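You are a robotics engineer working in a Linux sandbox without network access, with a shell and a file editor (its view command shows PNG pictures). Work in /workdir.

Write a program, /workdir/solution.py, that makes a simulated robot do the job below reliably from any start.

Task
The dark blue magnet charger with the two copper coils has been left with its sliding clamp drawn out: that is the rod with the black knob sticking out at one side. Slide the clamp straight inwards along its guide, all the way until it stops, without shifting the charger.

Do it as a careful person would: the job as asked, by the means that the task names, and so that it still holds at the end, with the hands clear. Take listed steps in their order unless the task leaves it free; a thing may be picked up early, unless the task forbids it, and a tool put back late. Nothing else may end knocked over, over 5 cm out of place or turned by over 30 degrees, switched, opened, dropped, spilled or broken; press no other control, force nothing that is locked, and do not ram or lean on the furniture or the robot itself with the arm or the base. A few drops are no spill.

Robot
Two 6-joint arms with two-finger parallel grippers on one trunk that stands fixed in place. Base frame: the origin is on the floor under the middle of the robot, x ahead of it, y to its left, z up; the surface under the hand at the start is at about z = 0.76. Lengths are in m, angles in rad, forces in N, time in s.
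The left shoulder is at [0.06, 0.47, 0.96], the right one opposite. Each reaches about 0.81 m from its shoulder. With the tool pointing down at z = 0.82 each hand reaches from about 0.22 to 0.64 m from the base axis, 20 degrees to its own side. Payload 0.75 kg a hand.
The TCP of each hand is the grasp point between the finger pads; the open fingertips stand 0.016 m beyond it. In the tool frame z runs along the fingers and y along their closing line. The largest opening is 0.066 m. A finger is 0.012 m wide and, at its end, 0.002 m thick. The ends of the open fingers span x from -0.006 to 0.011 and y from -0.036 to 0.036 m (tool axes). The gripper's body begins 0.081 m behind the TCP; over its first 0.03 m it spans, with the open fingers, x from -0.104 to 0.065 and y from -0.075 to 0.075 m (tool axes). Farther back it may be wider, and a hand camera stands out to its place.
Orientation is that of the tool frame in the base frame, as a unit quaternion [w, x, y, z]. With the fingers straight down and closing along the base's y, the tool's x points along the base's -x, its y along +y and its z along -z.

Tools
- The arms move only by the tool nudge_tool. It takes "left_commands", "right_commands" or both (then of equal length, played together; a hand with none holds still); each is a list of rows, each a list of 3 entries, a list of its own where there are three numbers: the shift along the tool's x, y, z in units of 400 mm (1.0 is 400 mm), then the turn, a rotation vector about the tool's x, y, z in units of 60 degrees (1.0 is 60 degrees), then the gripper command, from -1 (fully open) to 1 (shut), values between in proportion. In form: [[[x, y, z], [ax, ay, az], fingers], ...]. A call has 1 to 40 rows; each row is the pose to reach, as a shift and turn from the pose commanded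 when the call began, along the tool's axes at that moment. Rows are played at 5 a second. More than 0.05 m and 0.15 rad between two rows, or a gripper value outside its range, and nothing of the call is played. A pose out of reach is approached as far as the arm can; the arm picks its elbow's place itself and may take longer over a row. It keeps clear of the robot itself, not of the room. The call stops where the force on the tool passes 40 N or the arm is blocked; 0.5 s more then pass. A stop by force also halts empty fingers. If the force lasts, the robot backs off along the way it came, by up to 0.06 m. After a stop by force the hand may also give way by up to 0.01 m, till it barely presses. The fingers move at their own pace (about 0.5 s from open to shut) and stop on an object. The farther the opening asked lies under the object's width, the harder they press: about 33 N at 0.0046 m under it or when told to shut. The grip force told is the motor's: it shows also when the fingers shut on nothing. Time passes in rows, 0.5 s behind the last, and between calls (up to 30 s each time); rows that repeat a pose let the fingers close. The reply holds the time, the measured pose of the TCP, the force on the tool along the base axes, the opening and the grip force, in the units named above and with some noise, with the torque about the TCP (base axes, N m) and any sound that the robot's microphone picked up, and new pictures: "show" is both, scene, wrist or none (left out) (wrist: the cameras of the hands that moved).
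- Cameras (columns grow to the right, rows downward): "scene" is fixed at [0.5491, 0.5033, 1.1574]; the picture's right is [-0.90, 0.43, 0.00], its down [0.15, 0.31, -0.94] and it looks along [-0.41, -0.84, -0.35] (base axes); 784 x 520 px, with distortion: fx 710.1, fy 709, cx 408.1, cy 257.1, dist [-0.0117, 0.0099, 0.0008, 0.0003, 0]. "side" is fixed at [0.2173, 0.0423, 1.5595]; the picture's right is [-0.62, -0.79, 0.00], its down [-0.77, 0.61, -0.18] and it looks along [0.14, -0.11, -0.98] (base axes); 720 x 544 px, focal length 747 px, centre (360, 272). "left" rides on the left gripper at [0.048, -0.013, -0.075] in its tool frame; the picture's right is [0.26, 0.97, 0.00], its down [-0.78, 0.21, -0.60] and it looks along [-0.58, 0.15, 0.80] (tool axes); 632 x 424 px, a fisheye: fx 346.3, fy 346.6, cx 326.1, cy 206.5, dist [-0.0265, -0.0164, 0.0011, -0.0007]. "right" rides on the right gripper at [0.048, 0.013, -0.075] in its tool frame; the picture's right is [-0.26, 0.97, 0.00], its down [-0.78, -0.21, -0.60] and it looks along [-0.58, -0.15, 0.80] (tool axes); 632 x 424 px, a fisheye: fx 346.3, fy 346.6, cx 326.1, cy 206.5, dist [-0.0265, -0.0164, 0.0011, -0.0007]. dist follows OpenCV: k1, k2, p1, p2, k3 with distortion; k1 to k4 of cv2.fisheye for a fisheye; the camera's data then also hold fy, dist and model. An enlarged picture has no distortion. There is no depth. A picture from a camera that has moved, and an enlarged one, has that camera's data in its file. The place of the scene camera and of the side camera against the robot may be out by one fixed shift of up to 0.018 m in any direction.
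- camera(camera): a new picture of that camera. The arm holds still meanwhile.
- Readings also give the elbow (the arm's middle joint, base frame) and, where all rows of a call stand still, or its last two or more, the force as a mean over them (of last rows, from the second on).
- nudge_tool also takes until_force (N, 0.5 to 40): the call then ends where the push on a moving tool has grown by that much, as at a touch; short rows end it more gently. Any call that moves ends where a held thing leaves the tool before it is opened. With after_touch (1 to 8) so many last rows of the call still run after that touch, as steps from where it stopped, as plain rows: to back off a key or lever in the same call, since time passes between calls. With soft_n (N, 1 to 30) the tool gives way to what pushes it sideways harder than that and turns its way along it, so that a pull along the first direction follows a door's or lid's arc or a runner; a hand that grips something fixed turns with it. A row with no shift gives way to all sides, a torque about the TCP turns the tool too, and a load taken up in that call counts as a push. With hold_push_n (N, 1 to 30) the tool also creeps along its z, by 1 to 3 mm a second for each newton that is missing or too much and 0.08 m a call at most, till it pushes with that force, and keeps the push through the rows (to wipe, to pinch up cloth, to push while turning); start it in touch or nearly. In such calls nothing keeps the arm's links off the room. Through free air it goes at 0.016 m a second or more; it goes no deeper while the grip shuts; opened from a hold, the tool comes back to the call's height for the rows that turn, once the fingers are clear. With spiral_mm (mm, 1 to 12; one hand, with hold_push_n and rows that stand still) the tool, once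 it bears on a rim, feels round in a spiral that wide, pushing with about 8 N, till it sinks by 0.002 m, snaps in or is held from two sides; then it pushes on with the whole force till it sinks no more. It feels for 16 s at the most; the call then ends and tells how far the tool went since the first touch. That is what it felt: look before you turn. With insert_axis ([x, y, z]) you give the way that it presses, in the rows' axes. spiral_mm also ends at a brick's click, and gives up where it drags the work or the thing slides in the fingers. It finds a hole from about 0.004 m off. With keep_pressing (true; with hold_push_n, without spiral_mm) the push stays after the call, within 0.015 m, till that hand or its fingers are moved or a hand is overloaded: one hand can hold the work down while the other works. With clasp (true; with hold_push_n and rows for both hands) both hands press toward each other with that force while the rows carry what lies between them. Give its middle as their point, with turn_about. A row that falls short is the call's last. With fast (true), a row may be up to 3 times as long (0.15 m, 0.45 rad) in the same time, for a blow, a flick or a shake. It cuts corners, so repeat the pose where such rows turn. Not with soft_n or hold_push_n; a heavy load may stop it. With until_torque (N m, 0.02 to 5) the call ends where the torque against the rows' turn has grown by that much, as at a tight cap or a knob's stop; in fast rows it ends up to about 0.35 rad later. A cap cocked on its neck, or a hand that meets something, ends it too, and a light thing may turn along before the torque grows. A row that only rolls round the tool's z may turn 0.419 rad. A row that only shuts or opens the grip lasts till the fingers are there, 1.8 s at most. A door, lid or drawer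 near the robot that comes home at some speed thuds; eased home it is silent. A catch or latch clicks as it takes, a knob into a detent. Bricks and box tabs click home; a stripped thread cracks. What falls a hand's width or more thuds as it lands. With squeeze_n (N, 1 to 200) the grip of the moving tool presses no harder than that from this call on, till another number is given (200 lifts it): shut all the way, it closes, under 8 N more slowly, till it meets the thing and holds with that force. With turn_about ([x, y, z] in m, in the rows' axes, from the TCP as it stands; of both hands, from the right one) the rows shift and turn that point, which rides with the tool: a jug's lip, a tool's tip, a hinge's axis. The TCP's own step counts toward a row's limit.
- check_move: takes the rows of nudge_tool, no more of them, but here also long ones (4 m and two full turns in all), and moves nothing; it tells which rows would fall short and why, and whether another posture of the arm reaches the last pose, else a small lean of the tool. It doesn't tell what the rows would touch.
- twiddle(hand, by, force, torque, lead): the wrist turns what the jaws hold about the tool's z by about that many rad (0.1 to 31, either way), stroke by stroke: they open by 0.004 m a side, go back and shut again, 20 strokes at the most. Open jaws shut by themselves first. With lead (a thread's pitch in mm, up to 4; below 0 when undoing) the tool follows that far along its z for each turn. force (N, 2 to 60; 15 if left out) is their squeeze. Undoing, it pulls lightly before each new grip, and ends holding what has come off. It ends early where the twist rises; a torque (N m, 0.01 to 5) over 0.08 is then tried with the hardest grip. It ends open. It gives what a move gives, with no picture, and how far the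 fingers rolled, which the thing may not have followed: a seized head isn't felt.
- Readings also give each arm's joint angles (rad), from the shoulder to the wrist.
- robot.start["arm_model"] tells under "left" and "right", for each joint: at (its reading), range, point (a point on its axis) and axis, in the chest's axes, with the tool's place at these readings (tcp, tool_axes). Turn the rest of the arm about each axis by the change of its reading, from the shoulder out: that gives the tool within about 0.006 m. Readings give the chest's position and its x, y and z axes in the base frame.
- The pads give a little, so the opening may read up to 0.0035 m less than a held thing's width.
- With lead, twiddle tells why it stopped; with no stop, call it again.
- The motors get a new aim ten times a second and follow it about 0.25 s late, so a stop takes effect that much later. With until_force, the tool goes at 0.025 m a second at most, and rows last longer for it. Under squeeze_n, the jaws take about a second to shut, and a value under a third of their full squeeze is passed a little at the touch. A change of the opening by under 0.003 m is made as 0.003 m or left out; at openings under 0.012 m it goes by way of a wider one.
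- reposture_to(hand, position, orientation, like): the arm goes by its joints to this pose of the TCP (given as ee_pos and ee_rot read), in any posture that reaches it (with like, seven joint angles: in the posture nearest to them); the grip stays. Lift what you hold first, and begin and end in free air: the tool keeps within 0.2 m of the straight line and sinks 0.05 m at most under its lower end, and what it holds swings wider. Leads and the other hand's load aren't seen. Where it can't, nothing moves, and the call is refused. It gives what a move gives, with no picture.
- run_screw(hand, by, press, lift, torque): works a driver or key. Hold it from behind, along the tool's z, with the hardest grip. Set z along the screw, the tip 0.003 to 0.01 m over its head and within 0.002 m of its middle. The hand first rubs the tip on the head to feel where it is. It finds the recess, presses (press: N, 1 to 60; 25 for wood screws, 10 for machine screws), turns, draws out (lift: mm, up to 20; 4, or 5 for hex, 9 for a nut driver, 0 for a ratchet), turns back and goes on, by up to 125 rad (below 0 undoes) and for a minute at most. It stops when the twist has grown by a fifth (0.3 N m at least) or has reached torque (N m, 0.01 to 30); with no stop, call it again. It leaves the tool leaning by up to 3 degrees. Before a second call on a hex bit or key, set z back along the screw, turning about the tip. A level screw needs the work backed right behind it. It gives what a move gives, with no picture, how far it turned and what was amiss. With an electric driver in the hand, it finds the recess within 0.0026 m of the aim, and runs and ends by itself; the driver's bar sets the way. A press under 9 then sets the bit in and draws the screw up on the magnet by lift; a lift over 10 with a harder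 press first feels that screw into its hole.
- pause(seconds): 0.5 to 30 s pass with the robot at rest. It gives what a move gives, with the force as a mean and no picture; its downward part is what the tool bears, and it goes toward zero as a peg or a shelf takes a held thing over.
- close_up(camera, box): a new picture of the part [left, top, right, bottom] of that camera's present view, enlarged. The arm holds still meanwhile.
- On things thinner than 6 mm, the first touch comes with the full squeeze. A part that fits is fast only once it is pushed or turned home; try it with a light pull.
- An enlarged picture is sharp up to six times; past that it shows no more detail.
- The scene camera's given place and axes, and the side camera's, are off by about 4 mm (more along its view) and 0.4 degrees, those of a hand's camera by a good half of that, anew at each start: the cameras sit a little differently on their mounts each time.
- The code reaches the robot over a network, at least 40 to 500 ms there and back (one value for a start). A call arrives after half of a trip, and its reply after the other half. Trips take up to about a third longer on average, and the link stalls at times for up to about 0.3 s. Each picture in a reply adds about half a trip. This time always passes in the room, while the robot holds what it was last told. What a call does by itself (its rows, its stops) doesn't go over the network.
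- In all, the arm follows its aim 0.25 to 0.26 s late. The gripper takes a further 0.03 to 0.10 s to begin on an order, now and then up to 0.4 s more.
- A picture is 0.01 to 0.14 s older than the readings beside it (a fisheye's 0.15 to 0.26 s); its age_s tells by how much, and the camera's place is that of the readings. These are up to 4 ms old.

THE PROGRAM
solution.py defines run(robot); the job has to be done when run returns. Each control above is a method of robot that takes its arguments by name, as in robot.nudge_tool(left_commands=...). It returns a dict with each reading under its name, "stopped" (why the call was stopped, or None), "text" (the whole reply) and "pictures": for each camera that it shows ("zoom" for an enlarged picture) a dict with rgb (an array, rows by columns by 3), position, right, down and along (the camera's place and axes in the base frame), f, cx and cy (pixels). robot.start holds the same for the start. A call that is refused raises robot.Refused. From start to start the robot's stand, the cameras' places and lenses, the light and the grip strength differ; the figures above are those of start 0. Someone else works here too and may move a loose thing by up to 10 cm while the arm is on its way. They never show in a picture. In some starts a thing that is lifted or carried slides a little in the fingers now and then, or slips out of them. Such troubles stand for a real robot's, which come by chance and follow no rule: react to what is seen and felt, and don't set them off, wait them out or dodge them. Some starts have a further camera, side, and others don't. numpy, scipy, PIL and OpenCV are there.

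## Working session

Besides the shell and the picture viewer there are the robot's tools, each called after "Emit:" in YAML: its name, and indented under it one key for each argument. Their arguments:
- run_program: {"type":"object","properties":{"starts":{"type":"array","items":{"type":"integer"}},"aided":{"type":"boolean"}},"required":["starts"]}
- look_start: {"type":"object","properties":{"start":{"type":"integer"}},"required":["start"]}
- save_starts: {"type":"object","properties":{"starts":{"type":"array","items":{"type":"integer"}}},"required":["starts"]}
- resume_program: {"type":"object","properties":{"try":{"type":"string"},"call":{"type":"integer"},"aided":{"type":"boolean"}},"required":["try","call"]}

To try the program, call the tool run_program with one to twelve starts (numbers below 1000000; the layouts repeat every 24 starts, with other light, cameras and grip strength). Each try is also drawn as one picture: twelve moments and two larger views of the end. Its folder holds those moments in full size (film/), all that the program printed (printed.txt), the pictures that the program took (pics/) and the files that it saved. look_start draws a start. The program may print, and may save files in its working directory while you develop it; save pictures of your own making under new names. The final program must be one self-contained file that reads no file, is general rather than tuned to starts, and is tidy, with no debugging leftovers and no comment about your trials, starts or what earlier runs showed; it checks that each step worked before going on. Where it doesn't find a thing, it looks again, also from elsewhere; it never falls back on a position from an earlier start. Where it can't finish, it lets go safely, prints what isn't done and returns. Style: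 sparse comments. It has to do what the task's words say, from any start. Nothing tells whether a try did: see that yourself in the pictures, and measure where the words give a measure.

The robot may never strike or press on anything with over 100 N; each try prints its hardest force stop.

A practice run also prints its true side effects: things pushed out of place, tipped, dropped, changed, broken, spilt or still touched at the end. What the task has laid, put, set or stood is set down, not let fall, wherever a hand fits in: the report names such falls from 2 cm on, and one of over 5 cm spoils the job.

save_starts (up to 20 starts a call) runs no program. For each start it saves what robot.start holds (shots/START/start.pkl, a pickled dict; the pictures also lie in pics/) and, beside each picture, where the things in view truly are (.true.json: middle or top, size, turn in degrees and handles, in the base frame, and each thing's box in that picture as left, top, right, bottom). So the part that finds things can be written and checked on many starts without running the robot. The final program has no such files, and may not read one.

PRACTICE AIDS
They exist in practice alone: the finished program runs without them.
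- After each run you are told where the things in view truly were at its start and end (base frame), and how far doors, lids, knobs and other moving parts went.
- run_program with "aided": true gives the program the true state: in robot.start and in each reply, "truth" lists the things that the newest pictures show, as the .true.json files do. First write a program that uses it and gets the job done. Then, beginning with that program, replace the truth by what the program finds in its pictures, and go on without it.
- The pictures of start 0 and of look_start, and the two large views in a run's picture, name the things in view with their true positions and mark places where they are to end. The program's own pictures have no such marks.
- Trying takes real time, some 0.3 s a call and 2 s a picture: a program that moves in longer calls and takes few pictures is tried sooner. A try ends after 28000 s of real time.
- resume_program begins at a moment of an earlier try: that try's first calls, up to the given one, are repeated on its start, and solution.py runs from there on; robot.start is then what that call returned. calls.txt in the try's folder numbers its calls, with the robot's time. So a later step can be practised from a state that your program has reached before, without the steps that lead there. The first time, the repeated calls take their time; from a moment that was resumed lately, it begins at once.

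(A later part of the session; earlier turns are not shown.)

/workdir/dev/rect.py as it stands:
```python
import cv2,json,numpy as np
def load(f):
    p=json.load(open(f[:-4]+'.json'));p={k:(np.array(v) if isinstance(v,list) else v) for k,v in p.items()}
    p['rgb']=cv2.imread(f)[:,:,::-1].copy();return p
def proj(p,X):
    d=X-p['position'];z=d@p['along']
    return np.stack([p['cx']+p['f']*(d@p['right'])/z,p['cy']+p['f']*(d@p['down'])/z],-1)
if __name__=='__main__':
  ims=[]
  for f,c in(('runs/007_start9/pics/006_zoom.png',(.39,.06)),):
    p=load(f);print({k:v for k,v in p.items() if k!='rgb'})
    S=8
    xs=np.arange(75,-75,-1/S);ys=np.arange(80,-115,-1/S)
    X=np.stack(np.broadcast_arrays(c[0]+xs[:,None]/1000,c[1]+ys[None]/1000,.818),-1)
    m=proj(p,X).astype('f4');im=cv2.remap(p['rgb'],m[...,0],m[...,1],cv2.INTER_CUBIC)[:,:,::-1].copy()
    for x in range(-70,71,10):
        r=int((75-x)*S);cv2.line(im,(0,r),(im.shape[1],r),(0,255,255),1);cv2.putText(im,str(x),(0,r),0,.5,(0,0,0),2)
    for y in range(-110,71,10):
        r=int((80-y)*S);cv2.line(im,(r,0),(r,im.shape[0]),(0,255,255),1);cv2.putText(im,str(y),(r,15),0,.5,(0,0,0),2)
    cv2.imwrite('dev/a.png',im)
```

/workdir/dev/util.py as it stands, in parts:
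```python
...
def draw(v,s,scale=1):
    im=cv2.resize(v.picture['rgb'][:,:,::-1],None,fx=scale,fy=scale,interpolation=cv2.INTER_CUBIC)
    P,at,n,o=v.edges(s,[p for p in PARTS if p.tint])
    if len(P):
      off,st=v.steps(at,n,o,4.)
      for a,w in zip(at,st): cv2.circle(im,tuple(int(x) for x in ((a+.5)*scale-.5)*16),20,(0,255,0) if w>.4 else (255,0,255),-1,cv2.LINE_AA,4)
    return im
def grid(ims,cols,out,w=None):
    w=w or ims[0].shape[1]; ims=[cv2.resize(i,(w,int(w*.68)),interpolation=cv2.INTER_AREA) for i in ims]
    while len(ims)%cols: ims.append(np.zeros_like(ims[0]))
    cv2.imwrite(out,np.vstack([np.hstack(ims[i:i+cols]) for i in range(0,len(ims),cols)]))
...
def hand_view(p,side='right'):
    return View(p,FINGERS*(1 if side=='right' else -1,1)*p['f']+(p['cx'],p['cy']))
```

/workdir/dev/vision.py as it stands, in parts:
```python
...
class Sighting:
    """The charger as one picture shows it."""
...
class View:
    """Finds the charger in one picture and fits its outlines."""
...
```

```bash
cd /workdir; cat dev/motion.py; cat dev/debug.py; cat dev/util.py
```

```text
class GiveUp(Exception):
    pass


class Arm:
    """One arm's model and moves. Moves go by the readings, as the joints trail their command."""

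    def __init__(self, robot, side):
        self.robot, self.side, self.readings = robot, side, robot.start
        self.outward = 1 if side == "left" else -1
        model = robot.start["arm_model"][side]
        chest, origin = np.array(robot.start["chest axes"]).T, robot.start["chest position"]
        self.joints = np.linalg.norm(model["axis"], axis=1) > 0.5
        self.home, self.limits, points, axes = (
            np.array(model[key])[self.joints] for key in ("at", "range", "point", "axis"))
        self.pivots, self.axes = points @ chest.T + origin, axes @ chest.T
        self.tcp, self.tool = chest @ model["tcp"] + origin, chest @ np.transpose(model["tool_axes"])

    @property
    def position(self):
        return np.array(self.readings[self.side + "_ee_pos"])

    @property
    def rotation(self):
        return Rotation.from_quat(np.roll(self.readings[self.side + "_ee_rot"], -1)).as_matrix()

    def forward(self, angles):
        turn, shift, axes, pivots = np.eye(3), np.zeros(3), [], []
        for axis, pivot, change in zip(self.axes, self.pivots, angles - self.home):
            axes.append(turn @ axis)
            pivots.append(turn @ pivot + shift)
            joint = Rotation.from_rotvec(axis * change).as_matrix()
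            shift, turn = shift + turn @ (pivot - joint @ pivot), turn @ joint
        tcp = turn @ self.tcp + shift
        return tcp, turn @ self.tool, np.hstack([np.cross(axes, tcp - pivots), axes]).T

    def solve(self, position, rotation):
        """Joint angles for this pose, well clear of limits and singular postures, or None."""
        for roll in (0, -2, 2):
            angles = np.r_[self.home[:5], roll]
            for _ in range(40):
                tcp, tool, jacobian = self.forward(angles)
                miss = np.r_[position - tcp, Rotation.from_matrix(rotation @ tool.T).as_rotvec()]
                step = np.linalg.solve(jacobian.T @ jacobian + 1e-5 * np.eye(6), jacobian.T @ miss)
                if abs(miss).max() < 1e-3:
                    room = abs(angles[:, None] - self.limits).min()
                    if room > 0.15 and angles[2] > 0.6 and angles[4] > 0.3:
                        return angles
                    break
                angles = np.clip(angles + step / max(1, abs(step).max() / 0.4), *self.limits.T)
        return None

    def shift(self, by, pace=0.025):
        """A straight move with the fingers shut, pace m to a row. Tells if it ran through."""
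        count = int(np.clip(np.ceil(np.linalg.norm(by) / pace), 1, 39))
        way = self.rotation.T @ by / 0.4
        rows = [[(way * min(i / count, 1)).tolist(), [0, 0, 0], 1] for i in range(1, count + 2)]
        self.readings = self.robot.nudge_tool(**{self.side + "_commands": rows})
        return self.readings["stopped"] is None

    def travel(self, position, rotation):
        """A move through free air to any pose. Tells if the hand got there."""
        angles = self.solve(position, rotation)
        if angles is None:
            return False
        like = np.zeros(len(self.joints))
        like[self.joints] = angles
        try:
            self.readings = self.robot.reposture_to(
                hand=self.side, position=position.tolist(), like=like.tolist(),
                orientation=np.roll(Rotation.from_matrix(rotation).as_quat(), 1).tolist())
        except self.robot.Refused:
            return False
        return np.linalg.norm(self.position - position) < 0.04

    def park(self):
        spot = np.array([0.28, 0.36 * self.outward, 1.08])
        if np.linalg.norm(self.position - spot) > 0.04:
            self.shift(spot - self.position)

    def view(self):
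        picture = self.robot.camera(camera=self.side)["pictures"][self.side]
        covered = FINGERS * (-self.outward, 1) * picture["f"] + (picture["cx"], picture["cy"])
        return View(picture, covered)


class Stance:
    """How a hand stands to the charger: shut fingers behind the knob, camera over the jaws."""

    def __init__(self, arm, lean, rake):
        self.arm = arm
        side = np.sign(lean)
        tilt = Rotation.from_euler("xy", [rake, -lean], degrees=True).as_matrix()
        self.tool = tilt @ np.diag([side, -side, -1])
        self.pad = self.tool @ (np.array([2, -6 * side, 6]) * MM)
        gaze = self.tool @ (-0.17, -0.3 * side, 0.94)
        self.lookout = -0.25 * gaze - self.tool @ (0.048, 0, -0.075)

    def behind_knob(self, slid, gap=0.0, height=0.0):
        return KNOB_FACE + (0, slid - gap, height) - self.pad

    def suits(self, sight):
        level = heading(sight.yaw)
        spots = self.behind_knob(STROKE), self.behind_knob(0, RUN_UP), self.lookout
        return all(self.arm.solve(sight.origin + level @ spot, level @ self.tool) is not None
                   for spot in spots)


class Job:
    def __init__(self, robot):
        self.robot = robot
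        self.arms = [Arm(robot, "right"), Arm(robot, "left")]
        self.stance = None
        self.sight = None
        self.hand = None
        self.low = False

    @property
    def arm(self):
        return self.stance.arm

    def search(self):
        """Finds the charger roughly: with the fixed cameras, then from over the table."""
        for name in ("scene", "side"):
            if name in self.robot.start["pictures"]:
                sight = View(self.robot.camera(camera=name)["pictures"][name]).find()
                if sight:
                    return sight
        for arm in self.arms:
            arm.park()
        for y, x in product((0.12, 0.3, 0.0), (0.3, 0.42, 0.22)):
            for arm in self.arms:
                if arm.travel(np.array([x, y * arm.outward, 1.06]), DOWN_VIEW):
                    arm.shift(np.zeros(3))
                    sight = arm.view().find()
                    arm.park()
                    if sight:
                        return sight
        raise GiveUp("the charger was not found")

    def note(self, sight):
        """Takes over a hand camera's sighting; it gives the TCP's true place on the charger."""
        self.sight = sight
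        self.hand = (self.arm.position - sight.origin) @ sight.rotation

    def levelled(self):
        level = heading(self.sight.yaw)
        return replace(self.sight, rotation=level, origin=self.arm.position - level @ self.hand)

    def overlook(self, sight):
        """Brings a hand that can reach the knob to where its camera sees the whole charger."""
        for _ in range(5):
            stances = [Stance(arm, *angles) for arm in self.arms for angles in LEANS]
            stances.sort(key=lambda stance: stance.tool[0, 0] < 0)
            level = heading(sight.yaw)
            for stance in filter(lambda stance: stance.suits(sight), stances):
                for arm in self.arms:
                    if arm is not stance.arm:
                        arm.park()
                if stance.arm.travel(sight.origin + level @ stance.lookout, level @ stance.tool):
                    self.stance = stance
                    break
            else:
                raise GiveUp("neither hand can reach the knob")
            self.arm.shift(np.zeros(3))
            seen = self.arm.view().find(sight)
            if seen is None:
                self.arm.park()
                sight = self.search()
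                continue
            self.note(seen)
            before, sight = sight, self.levelled()
            turned = np.arccos(np.cos(sight.yaw - before.yaw))
            if (np.linalg.norm(sight.origin - before.origin) < 0.035 and turned < np.radians(10)
                    and seen.clamp_match > CLAMP_MATCH):
                return
        raise GiveUp("no clear view of the clamp")

    def advance(self, by, pace):
        """Moves the hand (charger axes) and looks again. Tells if all is as expected."""
        way = heading(self.sight.yaw)
        start = self.arm.position
        smooth = self.arm.shift(way @ by, pace)
        self.hand = self.hand + (self.arm.position - start) @ way
        guess = replace(self.sight, origin=self.arm.position - self.sight.rotation @ self.hand)
        seen = self.arm.view().fit(guess, CLOSE)
        if seen.match < MATCH or seen.clamp_match < CLAMP_MATCH:
            return False
        self.note(seen)
        return smooth

    def way_to(self, gap, height=0.0):
        return self.stance.behind_knob(self.sight.slid, gap, height) - self.hand

    def line_up(self):
        """Lowers the fingers behind the knob and brings them near it, on its axis."""
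        self.low = True
        for gap, height, pace in ((RUN_UP, 0.05, 0.02), (RUN_UP, 0.003, 0.01), (0.012, 0, 0.005)):
            if not self.advance(self.way_to(gap, height), pace):
                return False
        for _ in range(4):
            way = self.way_to(0.01)
            if abs(way[0]) < 5 * MM and -5 * MM < way[2] < 8 * MM:
                return True
            if not self.advance(way, 0.005):
                return False
        return False

    def push(self):
        """Slides the clamp in by measured steps; the last one only just leans on the stop."""
        began, strain = self.sight.slid, 0.0
        for _ in range(14):
            slid, gap = self.sight.slid, self.way_to(0)[1]
            left = STROKE - slid
            touching = slid > began + MM or gap < -3 * MM
            last = left < 5 * MM
            step = max(left + SEAT - strain, 0.7 * MM) if last else min(left - 3 * MM, 12 * MM)
            if not touching:
                step = min(step + max(gap - 5 * MM, 0), 20 * MM)
            if not self.advance(np.array([0, step, 0]), 0.002 if last else 0.004):
                return
            if touching:
                strain = max(0, strain * last + step - (self.sight.slid - slid))
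            if strain > 3 * MM or (last and self.sight.slid > STROKE - HOME):
                return

    def withdraw(self):
        """Straight back off the knob first, so that the fingers can't drag it, then up."""
        if self.low:
            self.arm.shift(heading(self.sight.yaw) @ (0, -0.025, 0), 0.008)
            self.arm.shift(np.array([0, 0, 0.1]))
            self.low = False

    def do(self):
        self.overlook(self.search())
        for _ in range(5):
            if self.line_up():
                self.push()
            sight = self.levelled()
            self.withdraw()
            self.overlook(sight)
            if self.sight.slid > STROKE - 1.5 * HOME:
                return
        raise GiveUp(f"the clamp is still {(STROKE - self.sight.slid) / MM:.0f} mm from its stop")


def run(robot):
    job = Job(robot)
    try:
        job.do()
        print("Done: the clamp is in at its stop and the hands are clear.")
    except (GiveUp, robot.Refused) as reason:
        job.withdraw()
        print(f"Not done, the clamp was not seen to be home: {reason}")


# ---- dev only
import pickle as _pk
_LOG=[];_T={}
def _d(s): return f"o={(s.origin*1000).round(1)} r={np.degrees(Rotation.from_matrix(s.rotation).as_rotvec()).round(1)} s={s.slid*1000:.2f} m={s.match:.2f} c={s.clamp_match:.2f}"
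class _R:
    def __init__(s,r): s._r=r;s.start=r.start;s.Refused=r.Refused
    def __getattr__(s,n):
        f=getattr(s._r,n)
        def g(**k):
            try: r=f(**k)
            except s.Refused as e: print('REFUSED',n,e);raise
            if 'truth' in r and n in('camera','close_up'):
                _T.clear();_T.update({x['name']:x for x in r['truth']})
            if n in('nudge_tool','reposture_to'):
                h=k.get('hand') or ('left' if 'left_commands' in k else 'right')
                print(f"  {n[:5]} {h} t={r['time']} p={(np.array(r[h+'_ee_pos'])*1000).round(1)} F={r[h+'_wrist_force']} q={np.round(r[h+'_joint angles'],2)[[0,1,3,4,5,6]]}",r['stopped'] or '',*[l for l in r['text'].split('\n') if 'reach' in l or 'short' in l])
            return r
        return g
def _wrap(cls,name,fn):
    o=getattr(cls,name)
    def g(self,*a,**k):
        r=o(self,*a,**k);fn(self,a,r);return r
    setattr(cls,name,g)
def _tr():
    a=_T.get('magnet charger clamp');b=_T.get('magnet charger')
    return (a and a['now']*1000),(b and b['centre']),(b and b['yaw'])
def _fit(v,a,r):
    if a[1] is CLOSE: print('    track',_d(r),'TRUE',_tr());_LOG.append(('track',v.picture,vars(a[0]),vars(r),_tr()))
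def _find(v,a,r):
    print('    find',r and _d(r),'TRUE',_tr());_LOG.append(('find',v.picture,vars(a[0]) if a else None,r and vars(r),_tr()))
_wrap(View,'fit',_fit);_wrap(View,'find',_find)
_wrap(Job,'advance',lambda j,a,r:print('    by',(a[0]*1000).round(1),'-> way',(j.way_to(0)*1000).round(1),r))
_run=run
def run(robot):
    np.set_printoptions(suppress=True,linewidth=200)
    try: _run(_R(robot))
    finally: _pk.dump(_LOG,open('log.pkl','wb'))
import cv2,json,numpy as np,sys
sys.path.insert(0,'/workdir/dev')
from vision import *
from rect import load
def draw(v,s,scale=1):
    im=cv2.resize(v.picture['rgb'][:,:,::-1],None,fx=scale,fy=scale,interpolation=cv2.INTER_CUBIC)
    P,at,n,o=v.edges(s,[p for p in PARTS if p.tint])
    if len(P):
      off,st=v.steps(at,n,o,4.)
      for a,w in zip(at,st): cv2.circle(im,tuple(int(x) for x in ((a+.5)*scale-.5)*16),20,(0,255,0) if w>.4 else (255,0,255),-1,cv2.LINE_AA,4)
    return im
def grid(ims,cols,out,w=None):
    w=w or ims[0].shape[1]; ims=[cv2.resize(i,(w,int(w*.68)),interpolation=cv2.INTER_AREA) for i in ims]
    while len(ims)%cols: ims.append(np.zeros_like(ims[0]))
    cv2.imwrite(out,np.vstack([np.hstack(ims[i:i+cols]) for i in range(0,len(ims),cols)]))
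def desc(s): return f"o={(s.origin*1000).round(1)} r={np.degrees(Rotation.from_matrix(s.rotation).as_rotvec()).round(1)} s={s.slid*1000:.2f} m={s.match:.2f} c={s.clamp_match:.2f}"
def hand_view(p,side='right'):
    return View(p,FINGERS*(1 if side=='right' else -1,1)*p['f']+(p['cx'],p['cy']))
```

Emit:
run_program:
  starts: [0,1,2]
  aided: true

```text
start 0: the program ran to its end; ended at 41 s after 24 calls; force stops 0; side effects: none; picture: runs/008_start0/film.png
truly, at the start (base frame, m): magnet charger clamp middle [0.414, -0.001, 0.827], slid to 0.0 (shut 0.03, open 0.0); charge button middle [0.356, 0.028, 0.821], slid to -0.0 (shut 0.0, open 0.003); magnet charger switch middle [0.324, 0.102, 0.789], turned to 8.0 degrees (shut 8.0, open -8.0); magnet charger middle [0.39, 0.06, 0.799], turned -90.0 degrees; magnet charger cord middle [0.45, 0.174, 0.803]; magnet charger plug middle [0.477, 0.2, 0.781], turned -90.0 degrees; parts brush middle [0.53, -0.21, 0.768], turned -82.0 degrees; split tyre middle [0.555, 0.065, 0.767], turned -90.0 degrees; scorched armature middle [0.549, 0.032, 0.768], turned -98.0 degrees; pliers middle [0.592, -0.2, 0.768], turned -96.0 degrees; parts tray middle [0.575, 0.03, 0.767], turned -90.0 degrees; chipped motor magnet middle [0.593, 0.075, 0.768], turned -90.0 degrees; motor armature middle [0.596, 0.038, 0.768], turned -70.0 degrees; motor armature middle [0.564, 0.245, 0.765], turned 165.0 degrees; motor armature middle [0.56, 0.253, 0.765], turned -165.0 degrees; rear wheelset middle [0.588, -0.005, 0.769], turned -115.0 degrees
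truly, at the end (base frame, m): magnet charger clamp middle [0.414, 0.029, 0.827], slid to 0.03 (shut 0.03, open 0.0); charge button middle [0.356, 0.028, 0.821], slid to -0.0 (shut 0.0, open 0.003); magnet charger middle [0.39, 0.06, 0.799], turned -90.0 degrees; magnet charger switch middle [0.324, 0.102, 0.789], turned to 8.0 degrees (shut 8.0, open -8.0); scorched armature middle [0.549, 0.032, 0.768], turned -98.0 degrees; magnet charger cord middle [0.45, 0.174, 0.803]; parts brush middle [0.53, -0.21, 0.768], turned -82.0 degrees; split tyre middle [0.555, 0.065, 0.767], turned -90.0 degrees; parts tray middle [0.575, 0.03, 0.767], turned -90.0 degrees; rear wheelset middle [0.588, -0.005, 0.769], turned -115.0 degrees; magnet charger plug middle [0.477, 0.2, 0.781], turned -90.0 degrees; motor armature middle [0.596, 0.038, 0.768], turned -70.0 degrees; pliers middle [0.592, -0.2, 0.768], turned -96.0 degrees; chipped motor magnet middle [0.593, 0.075, 0.768], turned -90.0 degrees; parts box latch middle [0.545, 0.3, 0.782], turned to 13.0 degrees (shut 0.0, open 110.0); armature tester button middle [0.712, -0.08, 0.787], slid to -0.0 (shut 0.0, open 0.003)
truly, parts that move: magnet charger clamp slides from 30 (shut) to 0 (open) mm: 0 at the start, 0 to 30 on the way, 30 at the end; charge button slides from 0 (shut) to 3 (open) mm: -0 at the start, -0 to -0 on the way, -0 at the end; magnet charger switch turns from 8 (shut) to -8 (open) degrees: 8 at the start, 8 to 8 on the way, 8 at the end; parts box lid turns from 0 (shut) to 172 (open) degrees: 6.8 at the start, 6.8 to 6.8 on the way, 6.8 at the end; parts box latch turns from 0 (shut) to 110 (open) degrees: 13 at the start, 13 to 13 on the way, 13 at the end; armature tester button slides from 0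 (shut) to 3 (open) mm: -0 at the start, -0 to -0 on the way, -0 at the end; gauss meter button slides from 0 (shut) to 3 (open) mm: -0 at the start, -0 to -0 on the way, -0 at the end
06, 0.799], -90.0)
  nudge right t=18.2 p=[410.6 -92.5 877.6] F=[-11.3, -10.3, 1.7] q=[ 0.88  0.4   1.73 -0.28  0.57 -2.12] 
    track o=[397.7  50.4 818.4] r=[-1.   2.1 -2.3] s=-0.17 m=0.60 c=0.56 TRUE (0.0, [0.39, 0.06, 0.799], -90.0)
    by [ 89.8 -30.3 -60.3] -> way [  4.   33.8 -43.3] True
  nudge right t=20.9 p=[415.9 -85.9 840.5] F=[-3.7, -4.8, 5.1] q=[ 0.88  0.49  1.72 -0.32  0.48 -2.07] 
    track o=[399.8  50.  818.4] r=[-0.9  2.  -2.5] s=-0.29 m=0.46 c=0.59 TRUE (0.0, [0.39, 0.06, 0.799], -90.0)
    by [  4.    3.8 -40.3] -> way [-0.8 25.8 -6.6] True
  nudge right t=23.4 p=[416.5 -75.8 832.8] F=[-8.3, -14.0, 2.7] q=[ 0.89  0.53  1.69 -0.34  0.48 -2.04] 
    track o=[400.2  50.1 818.3] r=[-0.8  1.9 -2.4] s=-0.23 m=0.46 c=0.60 TRUE (0.0, [0.39, 0.06, 0.799], -90.0)
    by [-0.8 13.8 -6.6] -> way [-0.8 15.7  0.7] True
  nudge right t=26.1 p=[418.9 -57.5 832.5] F=[-10.2, -15.0, 3.4] q=[ 0.92  0.57  1.61 -0.34  0.53 -2.03] 
    track o=[399.7  50.7 818.2] r=[-0.7  1.9 -2.3] s=2.48 m=0.52 c=0.61 TRUE (2.5, [0.39, 0.06, 0.799], -90.0)
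    by [ 0. 20.  0.] -> way [-2.7  0.7  0.2] True
  nudge right t=28.6 p=[419.6 -45.5 832.2] F=[-10.2, -15.8, 2.6] q=[ 0.93  0.6   1.56 -0.34  0.56 -2.02] 
    track o=[398.9  50.5 818.1] r=[-0.6  1.9 -2.2] s=14.17 m=0.55 c=0.62 TRUE (14.3, [0.39, 0.06, 0.799], -90.0)
    by [ 0. 12.  0.] -> way [-3.5  0.1  0.2] True
  nudge right t=31.1 p=[420.  -33.  831.7] F=[-10.2, -16.9, 2.9] q=[ 0.95  0.63  1.5  -0.34  0.58 -2.02] 
    track o=[398.5  50.5 818.2] r=[-0.6  2.  -2.2] s=26.86 m=0.63 c=0.64 TRUE (26.9, [0.39, 0.06, 0.799], -90.0)
    by [ 0. 12.  0.] -> way [-3.8  0.3  0.6] True
  nudge right t=33.5 p=[419.9 -29.6 831.7] F=[-11.3, -18.1, 3.8] q=[ 0.95  0.64  1.48 -0.34  0.6  -2.01] 
    track o=[398.6  50.5 818.4] r=[-0.6  1.9 -2.2] s=29.99 m=0.64 c=0.64 TRUE (30.0, [0.39, 0.06, 0.799], -90.0)
    by [0.  4.6 0. ] -> way [-3.6 -0.   0.8] True
  nudge right t=36.0 p=[414.8 -51.1 813.7] F=[12.4, 16.0, -6.8] q=[ 0.93  0.62  1.57 -0.34  0.54 -2.02] 
  nudge right t=37.8 p=[412.6 -54.9 910.9] F=[-1.5, 0.1, -7.4] q=[ 0.93  0.45  1.5  -0.25  0.78 -2.13] 
  repos right t=39.0 p=[333.1 -62.7 919.3] F=[8.9, 15.9, -1.7] q=[ 1.08  0.3   1.73 -0.38  0.76 -1.85] 
  nudge right t=40.2 p=[332.6 -63.1 919.2] F=[6.9, 11.6, -2.8] q=[ 1.09  0.29  1.73 -0.38  0.76 -1.85] 
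    find o=[395.7  46.6 814.1] r=[-1.1  2.1 -2.1] s=30.54 m=0.73 c=0.57 TRUE (30.0, [0.39, 0.06, 0.799], -90.0)
Done: the clamp is in at its stop and the hands are clear.

start 1: the program ran to its end; ended at 41 s after 26 calls; force stops 1, the hardest at 40 N; side effects: none; picture: runs/008_start1/film.png
truly, at the start (base frame, m): magnet charger clamp middle [0.414, 0.099, 0.827], slid to 0.0 (shut 0.03, open 0.0); charge button middle [0.356, 0.128, 0.821], slid to -0.0 (shut 0.0, open 0.003); magnet charger switch middle [0.324, 0.202, 0.789], turned to 8.0 degrees (shut 8.0, open -8.0); magnet charger middle [0.39, 0.16, 0.799], turned -90.0 degrees; magnet charger cord middle [0.45, 0.274, 0.803]; parts brush middle [0.53, -0.11, 0.768], turned -82.0 degrees; magnet charger plug middle [0.477, 0.3, 0.781], turned -90.0 degrees; pliers middle [0.592, -0.1, 0.768], turned -96.0 degrees; scorched armature middle [0.549, 0.132, 0.768], turned -98.0 degrees; rear wheelset middle [0.588, 0.095, 0.769], turned -115.0 degrees; sponge middle [0.55, -0.29, 0.776]; parts tray middle [0.575, 0.13, 0.767], turned -90.0 degrees; parts box latch middle [0.545, 0.4, 0.782], turned to 13.0 degrees (shut 0.0, open 110.0); motor armature middle [0.596, 0.138, 0.768], turned -70.0 degrees; brush holder middle [0.588, 0.345, 0.769], turned -90.0 degrees; parts box lid middle [0.581, 0.398, 0.786], turned to 6.8 degrees (shut 0.0, open 172.0)
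truly, at the end (base frame, m): magnet charger clamp middle [0.416, 0.13, 0.827], slid to 0.03 (shut 0.03, open 0.0); charge button middle [0.358, 0.128, 0.821], slid to -0.0 (shut 0.0, open 0.003); magnet charger middle [0.391, 0.161, 0.799], turned -89.0 degrees; magnet charger switch middle [0.324, 0.202, 0.789], turned to 8.0 degrees (shut 8.0, open -8.0); scorched armature middle [0.549, 0.132, 0.768], turned -98.0 degrees; magnet charger cord middle [0.442, 0.272, 0.794]; parts brush middle [0.53, -0.11, 0.768], turned -82.0 degrees; split tyre middle [0.555, 0.165, 0.767], turned -90.0 degrees; parts tray middle [0.575, 0.13, 0.767], turned -90.0 degrees; rear wheelset middle [0.588, 0.095, 0.769], turned -115.0 degrees; magnet charger plug middle [0.473, 0.301, 0.78], turned -85.0 degrees; motor armature middle [0.596, 0.138, 0.768], turned -70.0 degrees; pliers middle [0.592, -0.1, 0.768], turned -96.0 degrees; chipped motor magnet middle [0.593, 0.175, 0.768], turned -90.0 degrees; parts box latch middle [0.545, 0.4, 0.782], turned to 13.0 degrees (shut 0.0, open 110.0); armature tester button middle [0.712, 0.02, 0.787], slid to -0.0 (shut 0.0, open 0.003)
truly, parts that move: magnet charger clamp slides from 30 (shut) to 0 (open) mm: 0 at the start, 0 to 30 on the way, 30 at the end; charge button slides from 0 (shut) to 3 (open) mm: -0 at the start, -0 to -0 on the way, -0 at the end; magnet charger switch turns from 8 (shut) to -8 (open) degrees: 8 at the start, 8 to 8 on the way, 8 at the end; parts box latch turns from 0 (shut) to 110 (open) degrees: 13 at the start, 13 to 13 on the way, 13 at the end; parts box lid turns from 0 (shut) to 172 (open) degrees: 6.8 at the start, 6.8 to 6.8 on the way, 6.8 at the end; armature tester button slides from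 0 (shut) to 3 (open) mm: -0 at the start, -0 to -0 on the way, -0 at the end; gauss meter button slides from 0 (shut) to 3 (open) mm: -0 at the start, -0 to -0 on the way, -0 at the end
-0.07 m=0.50 c=0.53 TRUE (0.0, [0.39, 0.16, 0.799], -90.0)
    by [  5.5   7.3 -38.5] -> way [ 1.5 29.  -4.3] True
  nudge right t=22.2 p=[418.9  31.5 828.6] F=[-12.4, -21.4, 2.2] q=[ 1.02  0.8   1.18 -0.33  0.74 -1.97] 
    track o=[401.3 155.8 819. ] r=[ 1.7  2.6 -4.1] s=0.15 m=0.48 c=0.56 TRUE (0.0, [0.39, 0.16, 0.799], -90.0)
    by [ 1.5 17.  -4.3] -> way [-5.5 13.1 -0.2] True
  nudge right t=24.2 p=[413.3  35.2 828.6] F=[-11.1, -21.3, 1.8] q=[ 1.03  0.8   1.18 -0.33  0.75 -1.96] 
    track o=[401.  155.6 817.8] r=[ 1.7  2.6 -4.1] s=-0.09 m=0.53 c=0.59 TRUE (0.0, [0.39, 0.16, 0.799], -90.0)
    by [-5.5  3.1 -0.2] -> way [ 0.1  9.4 -1.2] True
  nudge right t=26.9 p=[416.2  49.8 827.6] F=[-13.9, -25.7, 2.9] q=[ 1.04  0.86  1.07 -0.33  0.8  -1.96] 
    track o=[400.  156.1 817.6] r=[ 1.6  2.6 -4. ] s=6.68 m=0.56 c=0.66 TRUE (6.8, [0.39, 0.16, 0.799], -90.0)
    by [ 0.  16.4  0. ] -> way [-2.5  2.   0. ] True
  nudge right t=29.5 p=[416.   63.  827.4] F=[-14.1, -27.6, 1.4] q=[ 1.05  0.91  0.98 -0.31  0.85 -1.97] 
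    track o=[398.6 156.1 817. ] r=[ 1.7  2.6 -3.8] s=19.67 m=0.61 c=0.63 TRUE (19.599999999999998, [0.39, 0.16, 0.799], -90.0)
    by [ 0. 12.  0.] -> way [-2.6  1.7 -0. ] True
  nudge right t=31.6 p=[416.5  70.2 827.3] F=[-14.6, -28.0, 0.7] q=[ 1.06  0.94  0.92 -0.31  0.88 -1.97] 
    track o=[398.3 156.3 816.4] r=[ 1.8  2.6 -3.7] s=26.78 m=0.65 c=0.62 TRUE (26.9, [0.39, 0.16, 0.799], -90.0)
    by [0.  7.3 0. ] -> way [-2.8  1.7 -0.5] True
  nudge right t=34.2 p=[418.1  72.6 827. ] F=[7.8, 15.9, 0.3] q=[ 1.06  0.96  0.88 -0.31  0.9  -1.98] stopped in row 4 (right hand): the force on the tool passed its limit at 40 N (the readings are from after the stop); the commanded pose is now the measured one
    track o=[399.  157.1 816.7] r=[ 1.8  2.6 -2.8] s=30.22 m=0.63 c=0.67 TRUE (30.0, [0.391, 0.161, 0.799], -89.0)
    by [0.  4.5 0. ] -> way [-2.3  3.9  0.1] False
  nudge right t=36.7 p=[410.8  47.4 812. ] F=[14.2, 27.0, -5.6] q=[ 1.05  0.88  1.07 -0.32  0.81 -1.96] 
  nudge right t=38.5 p=[413.4  45.9 907.1] F=[-2.7, -4.2, -9.3] q=[ 1.04  0.77  0.95 -0.27  1.03 -2.06] 
  repos right t=39.8 p=[331.7  43.8 905.2] F=[10.7, 24.5, -0.5] q=[ 1.19  0.63  1.22 -0.37  0.97 -1.81] 
  nudge right t=40.9 p=[331.4  43.4 904.9] F=[10.2, 22.4, -1.1] q=[ 1.19  0.63  1.23 -0.37  0.97 -1.81] 
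    find o=[396.2 154.1 812.5] r=[ 1.2  2.9 -2.7] s=30.66 m=0.71 c=0.58 TRUE (30.0, [0.391, 0.161, 0.799], -89.0)
Done: the clamp is in at its stop and the hands are clear.

start 2: the program ran to its end; ended at 45 s after 24 calls; force stops 0; side effects: none; picture: runs/008_start2/film.png
truly, at the start (base frame, m): magnet charger clamp middle [0.414, 0.049, 0.827], slid to 0.0 (shut 0.03, open 0.0); charge button middle [0.356, 0.078, 0.821], slid to -0.0 (shut 0.0, open 0.003); magnet charger switch middle [0.324, 0.152, 0.789], turned to 8.0 degrees (shut 8.0, open -8.0); magnet charger middle [0.39, 0.11, 0.799], turned -90.0 degrees; magnet charger cord middle [0.451, 0.223, 0.803]; parts brush middle [0.53, -0.16, 0.768], turned -82.0 degrees; magnet charger plug middle [0.477, 0.25, 0.781], turned -90.0 degrees; pliers middle [0.592, -0.15, 0.768], turned -96.0 degrees; scorched armature middle [0.549, 0.082, 0.768], turned -98.0 degrees; rear wheelset middle [0.588, 0.045, 0.769], turned -115.0 degrees; split tyre middle [0.555, 0.115, 0.767], turned -90.0 degrees; parts tray middle [0.575, 0.08, 0.767], turned -90.0 degrees; chipped motor magnet middle [0.593, 0.125, 0.768], turned -90.0 degrees; motor armature middle [0.596, 0.088, 0.768], turned -70.0 degrees; parts box latch middle [0.545, 0.35, 0.782], turned to 13.0 degrees (shut 0.0, open 110.0); sponge middle [0.55, -0.34, 0.776]
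truly, at the end (base frame, m): magnet charger clamp middle [0.414, 0.079, 0.827], slid to 0.03 (shut 0.03, open 0.0); charge button middle [0.356, 0.078, 0.821], slid to -0.0 (shut 0.0, open 0.003); magnet charger middle [0.39, 0.11, 0.799], turned -90.0 degrees; magnet charger switch middle [0.324, 0.152, 0.789], turned to 8.0 degrees (shut 8.0, open -8.0); magnet charger cord middle [0.451, 0.223, 0.803]; scorched armature middle [0.549, 0.082, 0.768], turned -98.0 degrees; parts brush middle [0.53, -0.16, 0.768], turned -82.0 degrees; split tyre middle [0.555, 0.115, 0.767], turned -90.0 degrees; parts tray middle [0.575, 0.08, 0.767], turned -90.0 degrees; rear wheelset middle [0.588, 0.045, 0.769], turned -115.0 degrees; magnet charger plug middle [0.477, 0.25, 0.781], turned -90.0 degrees; motor armature middle [0.596, 0.088, 0.768], turned -70.0 degrees; pliers middle [0.592, -0.15, 0.768], turned -96.0 degrees; chipped motor magnet middle [0.593, 0.125, 0.768], turned -90.0 degrees; parts box latch middle [0.545, 0.35, 0.782], turned to 13.0 degrees (shut 0.0, open 110.0); armature tester button middle [0.712, -0.03, 0.787], slid to -0.0 (shut 0.0, open 0.003)
truly, parts that move: magnet charger clamp slides from 30 (shut) to 0 (open) mm: 0 at the start, 0 to 30 on the way, 30 at the end; charge button slides from 0 (shut) to 3 (open) mm: -0 at the start, -0 to -0 on the way, -0 at the end; magnet charger switch turns from 8 (shut) to -8 (open) degrees: 8 at the start, 8 to 8 on the way, 8 at the end; parts box latch turns from 0 (shut) to 110 (open) degrees: 13 at the start, 13 to 13 on the way, 13 at the end; armature tester button slides from 0 (shut) to 3 (open) mm: -0 at the start, -0 to -0 on the way, -0 at the end; gauss meter button slides from 0 (shut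) to 3 (open) mm: -0 at the start, -0 to -0 on the way, -0 at the end
, 0.11, 0.799], -90.0)
  nudge right t=18.6 p=[410.2 -28.2 904.8] F=[-10.9, -14.7, 0.0] q=[ 0.97  0.51  1.43 -0.28  0.77 -2.07] 
    track o=[394.7 112.6 822.7] r=[-0.5 -0.8 -1. ] s=0.34 m=0.69 c=0.57 TRUE (0.0, [0.39, 0.11, 0.799], -90.0)
    by [ 86.9 -13.8 -35.6] -> way [  1.3  32.2 -66.6] True
  nudge right t=22.1 p=[414.4 -21.4 847.1] F=[2.5, 3.8, 6.2] q=[ 0.97  0.62  1.47 -0.33  0.62 -2.  ] 
    track o=[392.1 114.5 822.5] r=[-0.5 -0.8 -0.8] s=0.29 m=0.51 c=0.59 TRUE (0.0, [0.39, 0.11, 0.799], -90.0)
    by [  1.3   2.2 -63.6] -> way [-4.1 26.7 -9.1] True
  nudge right t=24.9 p=[410.7 -10.8 832.4] F=[-9.0, -15.4, 2.0] q=[ 0.99  0.67  1.43 -0.35  0.63 -1.97] 
    track o=[391.8 114.6 823.2] r=[-0.5 -0.8 -0.7] s=0.18 m=0.47 c=0.55 TRUE (0.0, [0.39, 0.11, 0.799], -90.0)
    by [-4.1 14.7 -9.1] -> way [-0.2 16.1  6.2] True
  nudge right t=28.0 p=[411.4   8.3 832.4] F=[-10.6, -19.3, 2.4] q=[ 1.01  0.72  1.33 -0.34  0.68 -1.97] 
    track o=[391.8 114.9 823.4] r=[-0.5 -0.8 -0.7] s=6.24 m=0.52 c=0.54 TRUE (6.0, [0.39, 0.11, 0.799], -90.0)
    by [ 0. 20.  0.] -> way [-0.6  3.4  6.3] True
  nudge right t=31.0 p=[411.8  20.5 832.3] F=[-11.5, -19.4, 2.5] q=[ 1.02  0.75  1.26 -0.34  0.72 -1.97] 
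    track o=[391.9 114.8 823.7] r=[-0.5 -0.9 -0.8] s=18.26 m=0.56 c=0.54 TRUE (18.4, [0.39, 0.11, 0.799], -90.0)
    by [ 0. 12.  0.] -> way [-0.8  3.   6.6] True
  nudge right t=33.8 p=[411.8  28.9 832.5] F=[-11.5, -20.7, 1.6] q=[ 1.03  0.78  1.21 -0.33  0.74 -1.97] 
    track o=[391.6 114.4 823.9] r=[-0.5 -0.8 -0.8] s=26.87 m=0.62 c=0.54 TRUE (26.9, [0.39, 0.11, 0.799], -90.0)
    by [0.  8.7 0. ] -> way [-1.1  2.8  6.5] True
  nudge right t=36.6 p=[412.   32.1 832.5] F=[-14.5, -27.1, 4.1] q=[ 1.03  0.79  1.18 -0.33  0.76 -1.97] 
    track o=[391.9 114.4 824. ] r=[-0.5 -0.9 -0.8] s=30.17 m=0.62 c=0.55 TRUE (30.0, [0.39, 0.11, 0.799], -90.0)
    by [0.  4.5 0. ] -> way [-1.   2.9  6.6] True
  nudge right t=39.6 p=[407.    9.9 812.7] F=[11.5, 20.7, -5.5] q=[ 1.02  0.76  1.31 -0.34  0.69 -1.97] 
  nudge right t=41.5 p=[406.1   6.6 908.9] F=[-1.1, -1.7, -7.7] q=[ 1.01  0.62  1.23 -0.27  0.91 -2.07] 
  repos right t=42.9 p=[329.1  -0.  921.8] F=[8.7, 19.3, -0.8] q=[ 1.15  0.46  1.47 -0.36  0.87 -1.85] 
  nudge right t=44.2 p=[328.4  -0.4 922. ] F=[7.5, 12.3, -4.2] q=[ 1.15  0.45  1.47 -0.37  0.87 -1.85] 
    find o=[396.4 111.1 826.4] r=[-0.5 -0.6 -1. ] s=30.64 m=0.72 c=0.61 TRUE (30.0, [0.39, 0.11, 0.799], -90.0)
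Done: the clamp is in at its stop and the hands are clear.
```

View /workdir/runs/008_start1/film.png

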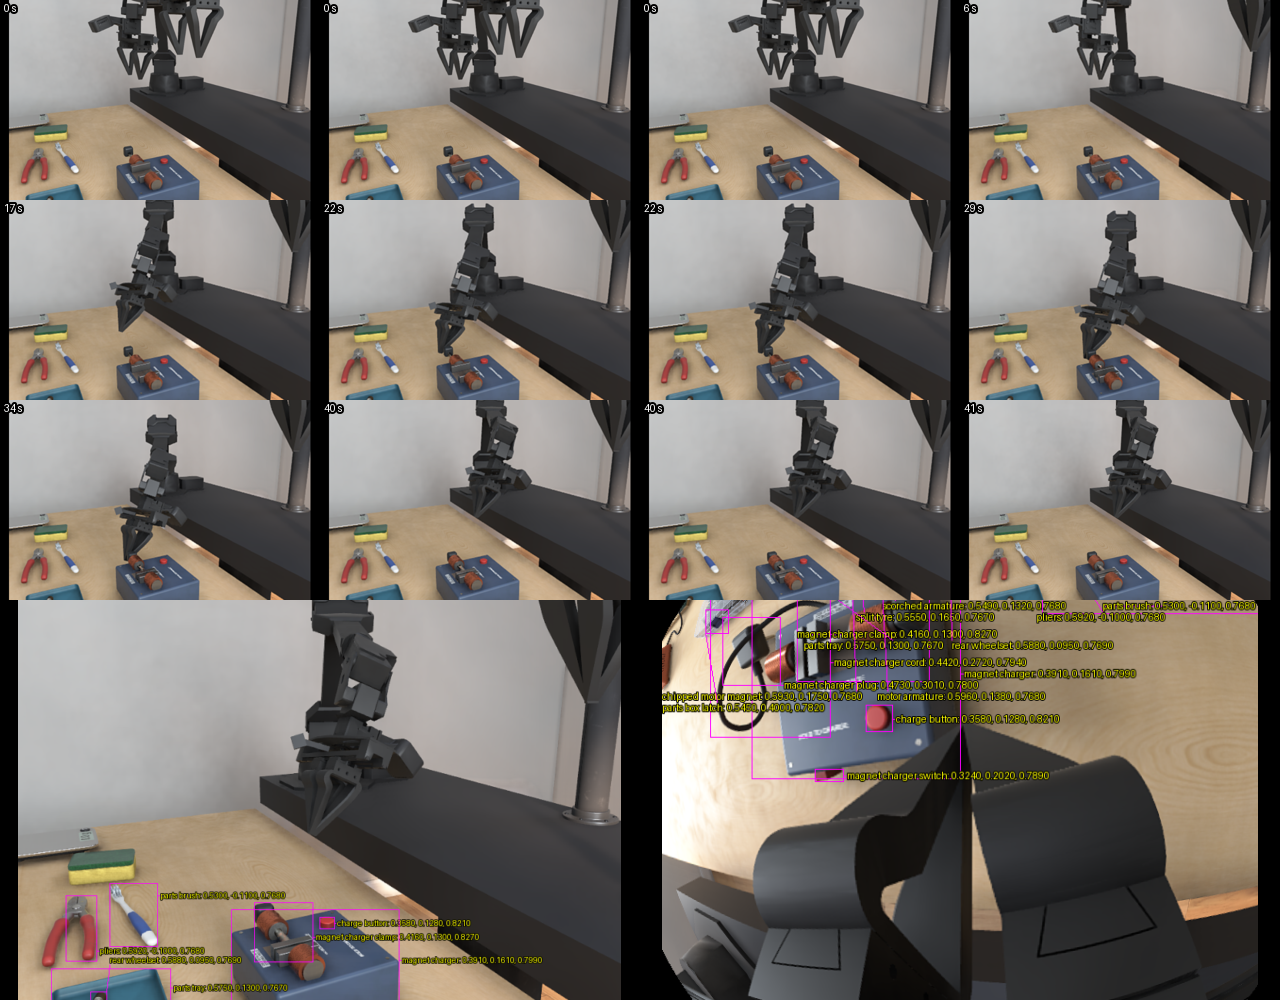

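```bash
cd /workdir; cut -c1-220 runs/008_start1/printed.txt | head -30; cat runs/008_start1/calls.txt | cut -c1-200; ls runs/008_start1/pics runs/008_start1/film
```

```text
    find o=[380.9 158.1 822.2] r=[ 1.1 -0.4 -0.9] s=-0.93 m=0.76 c=0.72 TRUE (0.0, [0.39, 0.16, 0.799], -90.0)
  nudge left t=6.4 p=[ 282.2  358.6 1078.3] F=[10.9, -6.9, 4.8] q=[ 0.46 -0.36  1.87  0.    1.64  0.46] 
  repos right t=9.3 p=[317.4  44.5 939.5] F=[2.6, 3.8, 6.8] q=[ 1.21  0.54  1.26 -0.37  0.96 -1.81] 
  nudge right t=10.8 p=[317.1  45.  939. ] F=[0.3, 4.2, 5.3] q=[ 1.21  0.55  1.27 -0.37  0.96 -1.82] 
    find o=[392.8 154.1 811.2] r=[ 1.2  2.9 -3.4] s=-0.16 m=0.72 c=0.65 TRUE (0.0, [0.39, 0.16, 0.799], -90.0)
  nudge right t=17.4 p=[408.    7.7 870.5] F=[-12.2, -18.2, 1.5] q=[ 1.01  0.65  1.31 -0.32  0.77 -1.99] 
    track o=[400.6 156.6 819.3] r=[ 1.5  2.8 -3.9] s=-0.16 m=0.62 c=0.53 TRUE (0.0, [0.39, 0.16, 0.799], -90.0)
    by [ 95.9 -28.5 -62.4] -> way [  5.5  37.3 -41.5] True
  nudge right t=19.8 p=[412.2  15.1 832.8] F=[-11.3, -16.7, 3.8] q=[ 1.01  0.74  1.28 -0.33  0.71 -1.97] 
    track o=[402.6 155.  819.1] r=[ 1.6  2.7 -4.1] s=-0.07 m=0.50 c=0.53 TRUE (0.0, [0.39, 0.16, 0.799], -90.0)
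    by [  5.5   7.3 -38.5] -> way [ 1.5 29.  -4.3] True
  nudge right t=22.2 p=[418.9  31.5 828.6] F=[-12.4, -21.4, 2.2] q=[ 1.02  0.8   1.18 -0.33  0.74 -1.97] 
    track o=[401.3 155.8 819. ] r=[ 1.7  2.6 -4.1] s=0.15 m=0.48 c=0.56 TRUE (0.0, [0.39, 0.16, 0.799], -90.0)
    by [ 1.5 17.  -4.3] -> way [-5.5 13.1 -0.2] True
  nudge right t=24.2 p=[413.3  35.2 828.6] F=[-11.1, -21.3, 1.8] q=[ 1.03  0.8   1.18 -0.33  0.75 -1.96] 
    track o=[401.  155.6 817.8] r=[ 1.7  2.6 -4.1] s=-0.09 m=0.53 c=0.59 TRUE (0.0, [0.39, 0.16, 0.799], -90.0)
    by [-5.5  3.1 -0.2] -> way [ 0.1  9.4 -1.2] True
  nudge right t=26.9 p=[416.2  49.8 827.6] F=[-13.9, -25.7, 2.9] q=[ 1.04  0.86  1.07 -0.33  0.8  -1.96] 
    track o=[400.  156.1 817.6] r=[ 1.6  2.6 -4. ] s=6.68 m=0.56 c=0.66 TRUE (6.8, [0.39, 0.16, 0.799], -90.0)
    by [ 0.  16.4  0. ] -> way [-2.5  2.   0. ] True
  nudge right t=29.5 p=[416.   63.  827.4] F=[-14.1, -27.6, 1.4] q=[ 1.05  0.91  0.98 -0.31  0.85 -1.97] 
    track o=[398.6 156.1 817. ] r=[ 1.7  2.6 -3.8] s=19.67 m=0.61 c=0.63 TRUE (19.599999999999998, [0.39, 0.16, 0.799], -90.0)
    by [ 0. 12.  0.] -> way [-2.6  1.7 -0. ] True
  nudge right t=31.6 p=[416.5  70.2 827.3] F=[-14.6, -28.0, 0.7] q=[ 1.06  0.94  0.92 -0.31  0.88 -1.97] 
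    track o=[398.3 156.3 816.4] r=[ 1.8  2.6 -3.7] s=26.78 m=0.65 c=0.62 TRUE (26.9, [0.39, 0.16, 0.799], -90.0)
    by [0.  7.3 0. ] -> way [-2.8  1.7 -0.5] True
  nudge right t=34.2 p=[418.1  72.6 827. ] F=[7.8, 15.9, 0.3] q=[ 1.06  0.96  0.88 -0.31  0.9  -1.98] stopped in row 4 (right hand): the force on the tool passed its limit at 40 N (the readings are from after the stop); 
    track o=[399.  157.1 816.7] r=[ 1.8  2.6 -2.8] s=30.22 m=0.63 c=0.67 TRUE (30.0, [0.391, 0.161, 0.799], -89.0)
    by [0.  4.5 0. ] -> way [-2.3  3.9  0.1] False
  nudge right t=36.7 p=[410.8  47.4 812. ] F=[14.2, 27.0, -5.6] q=[ 1.05  0.88  1.07 -0.32  0.81 -1.96] 
1 0.1 s camera
2 6.4 s nudge_tool
3 9.3 s reposture_to
4 10.8 s nudge_tool
5 11.0 s camera
6 17.4 s nudge_tool
7 17.6 s camera
8 19.8 s nudge_tool
9 20.0 s camera
10 22.2 s nudge_tool
11 22.4 s camera
12 24.2 s nudge_tool
13 24.4 s camera
14 26.9 s nudge_tool
15 27.1 s camera
16 29.5 s nudge_tool
17 29.6 s camera
18 31.6 s nudge_tool
19 31.7 s camera
20 34.2 s nudge_tool
21 34.5 s camera
22 36.7 s nudge_tool
23 38.5 s nudge_tool
24 39.8 s reposture_to
25 40.9 s nudge_tool
26 41.1 s camera
runs/008_start1/film:
00_0s.png
01_0s.png
02_0s.png
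03_6s.png
04_17s.png
05_22s.png
06_22s.png
07_29s.png
08_34s.png
09_40s.png
10_40s.png
11_41s.png

runs/008_start1/pics:
000_left.json
000_left.png
000_right.json
000_right.png
000_scene.json
000_scene.png
000_side.json
000_side.png
001_scene.json
001_scene.png
006_right.json
006_right.png
009_right.json
009_right.png
011_right.json
011_right.png
013_right.json
013_right.png
016_right.json
016_right.png
018_right.json
018_right.png
021_right.json
021_right.png
023_right.json
023_right.png
025_right.json
025_right.png
032_right.json
032_right.png
```

```bash
cd /workdir; cat > dev/show.py <<'E'
import sys,pickle;sys.path.insert(0,'/workdir/dev')
from util import *
L=pickle.load(open(sys.argv[1]+'/log.pkl','rb'))
ims=[]
for k,p,g,r,t in L:
    v=hand_view(p) if p.get('model')=='fisheye' else View(p)
    im=draw(v,Sighting(**r)) if r else p['rgb'][:,:,::-1].copy()
    cv2.putText(im,f"{k} s={r and round(r['slid']*1000,1)} true={t[0] and round(t[0],1)}",(5,400),0,.7,(0,255,255),2)
    ims.append(im)
grid(ims,3,'/workdir/dev/a.png',632)
E
python3 dev/show.py runs/008_start1
```

```text
(no output)
```

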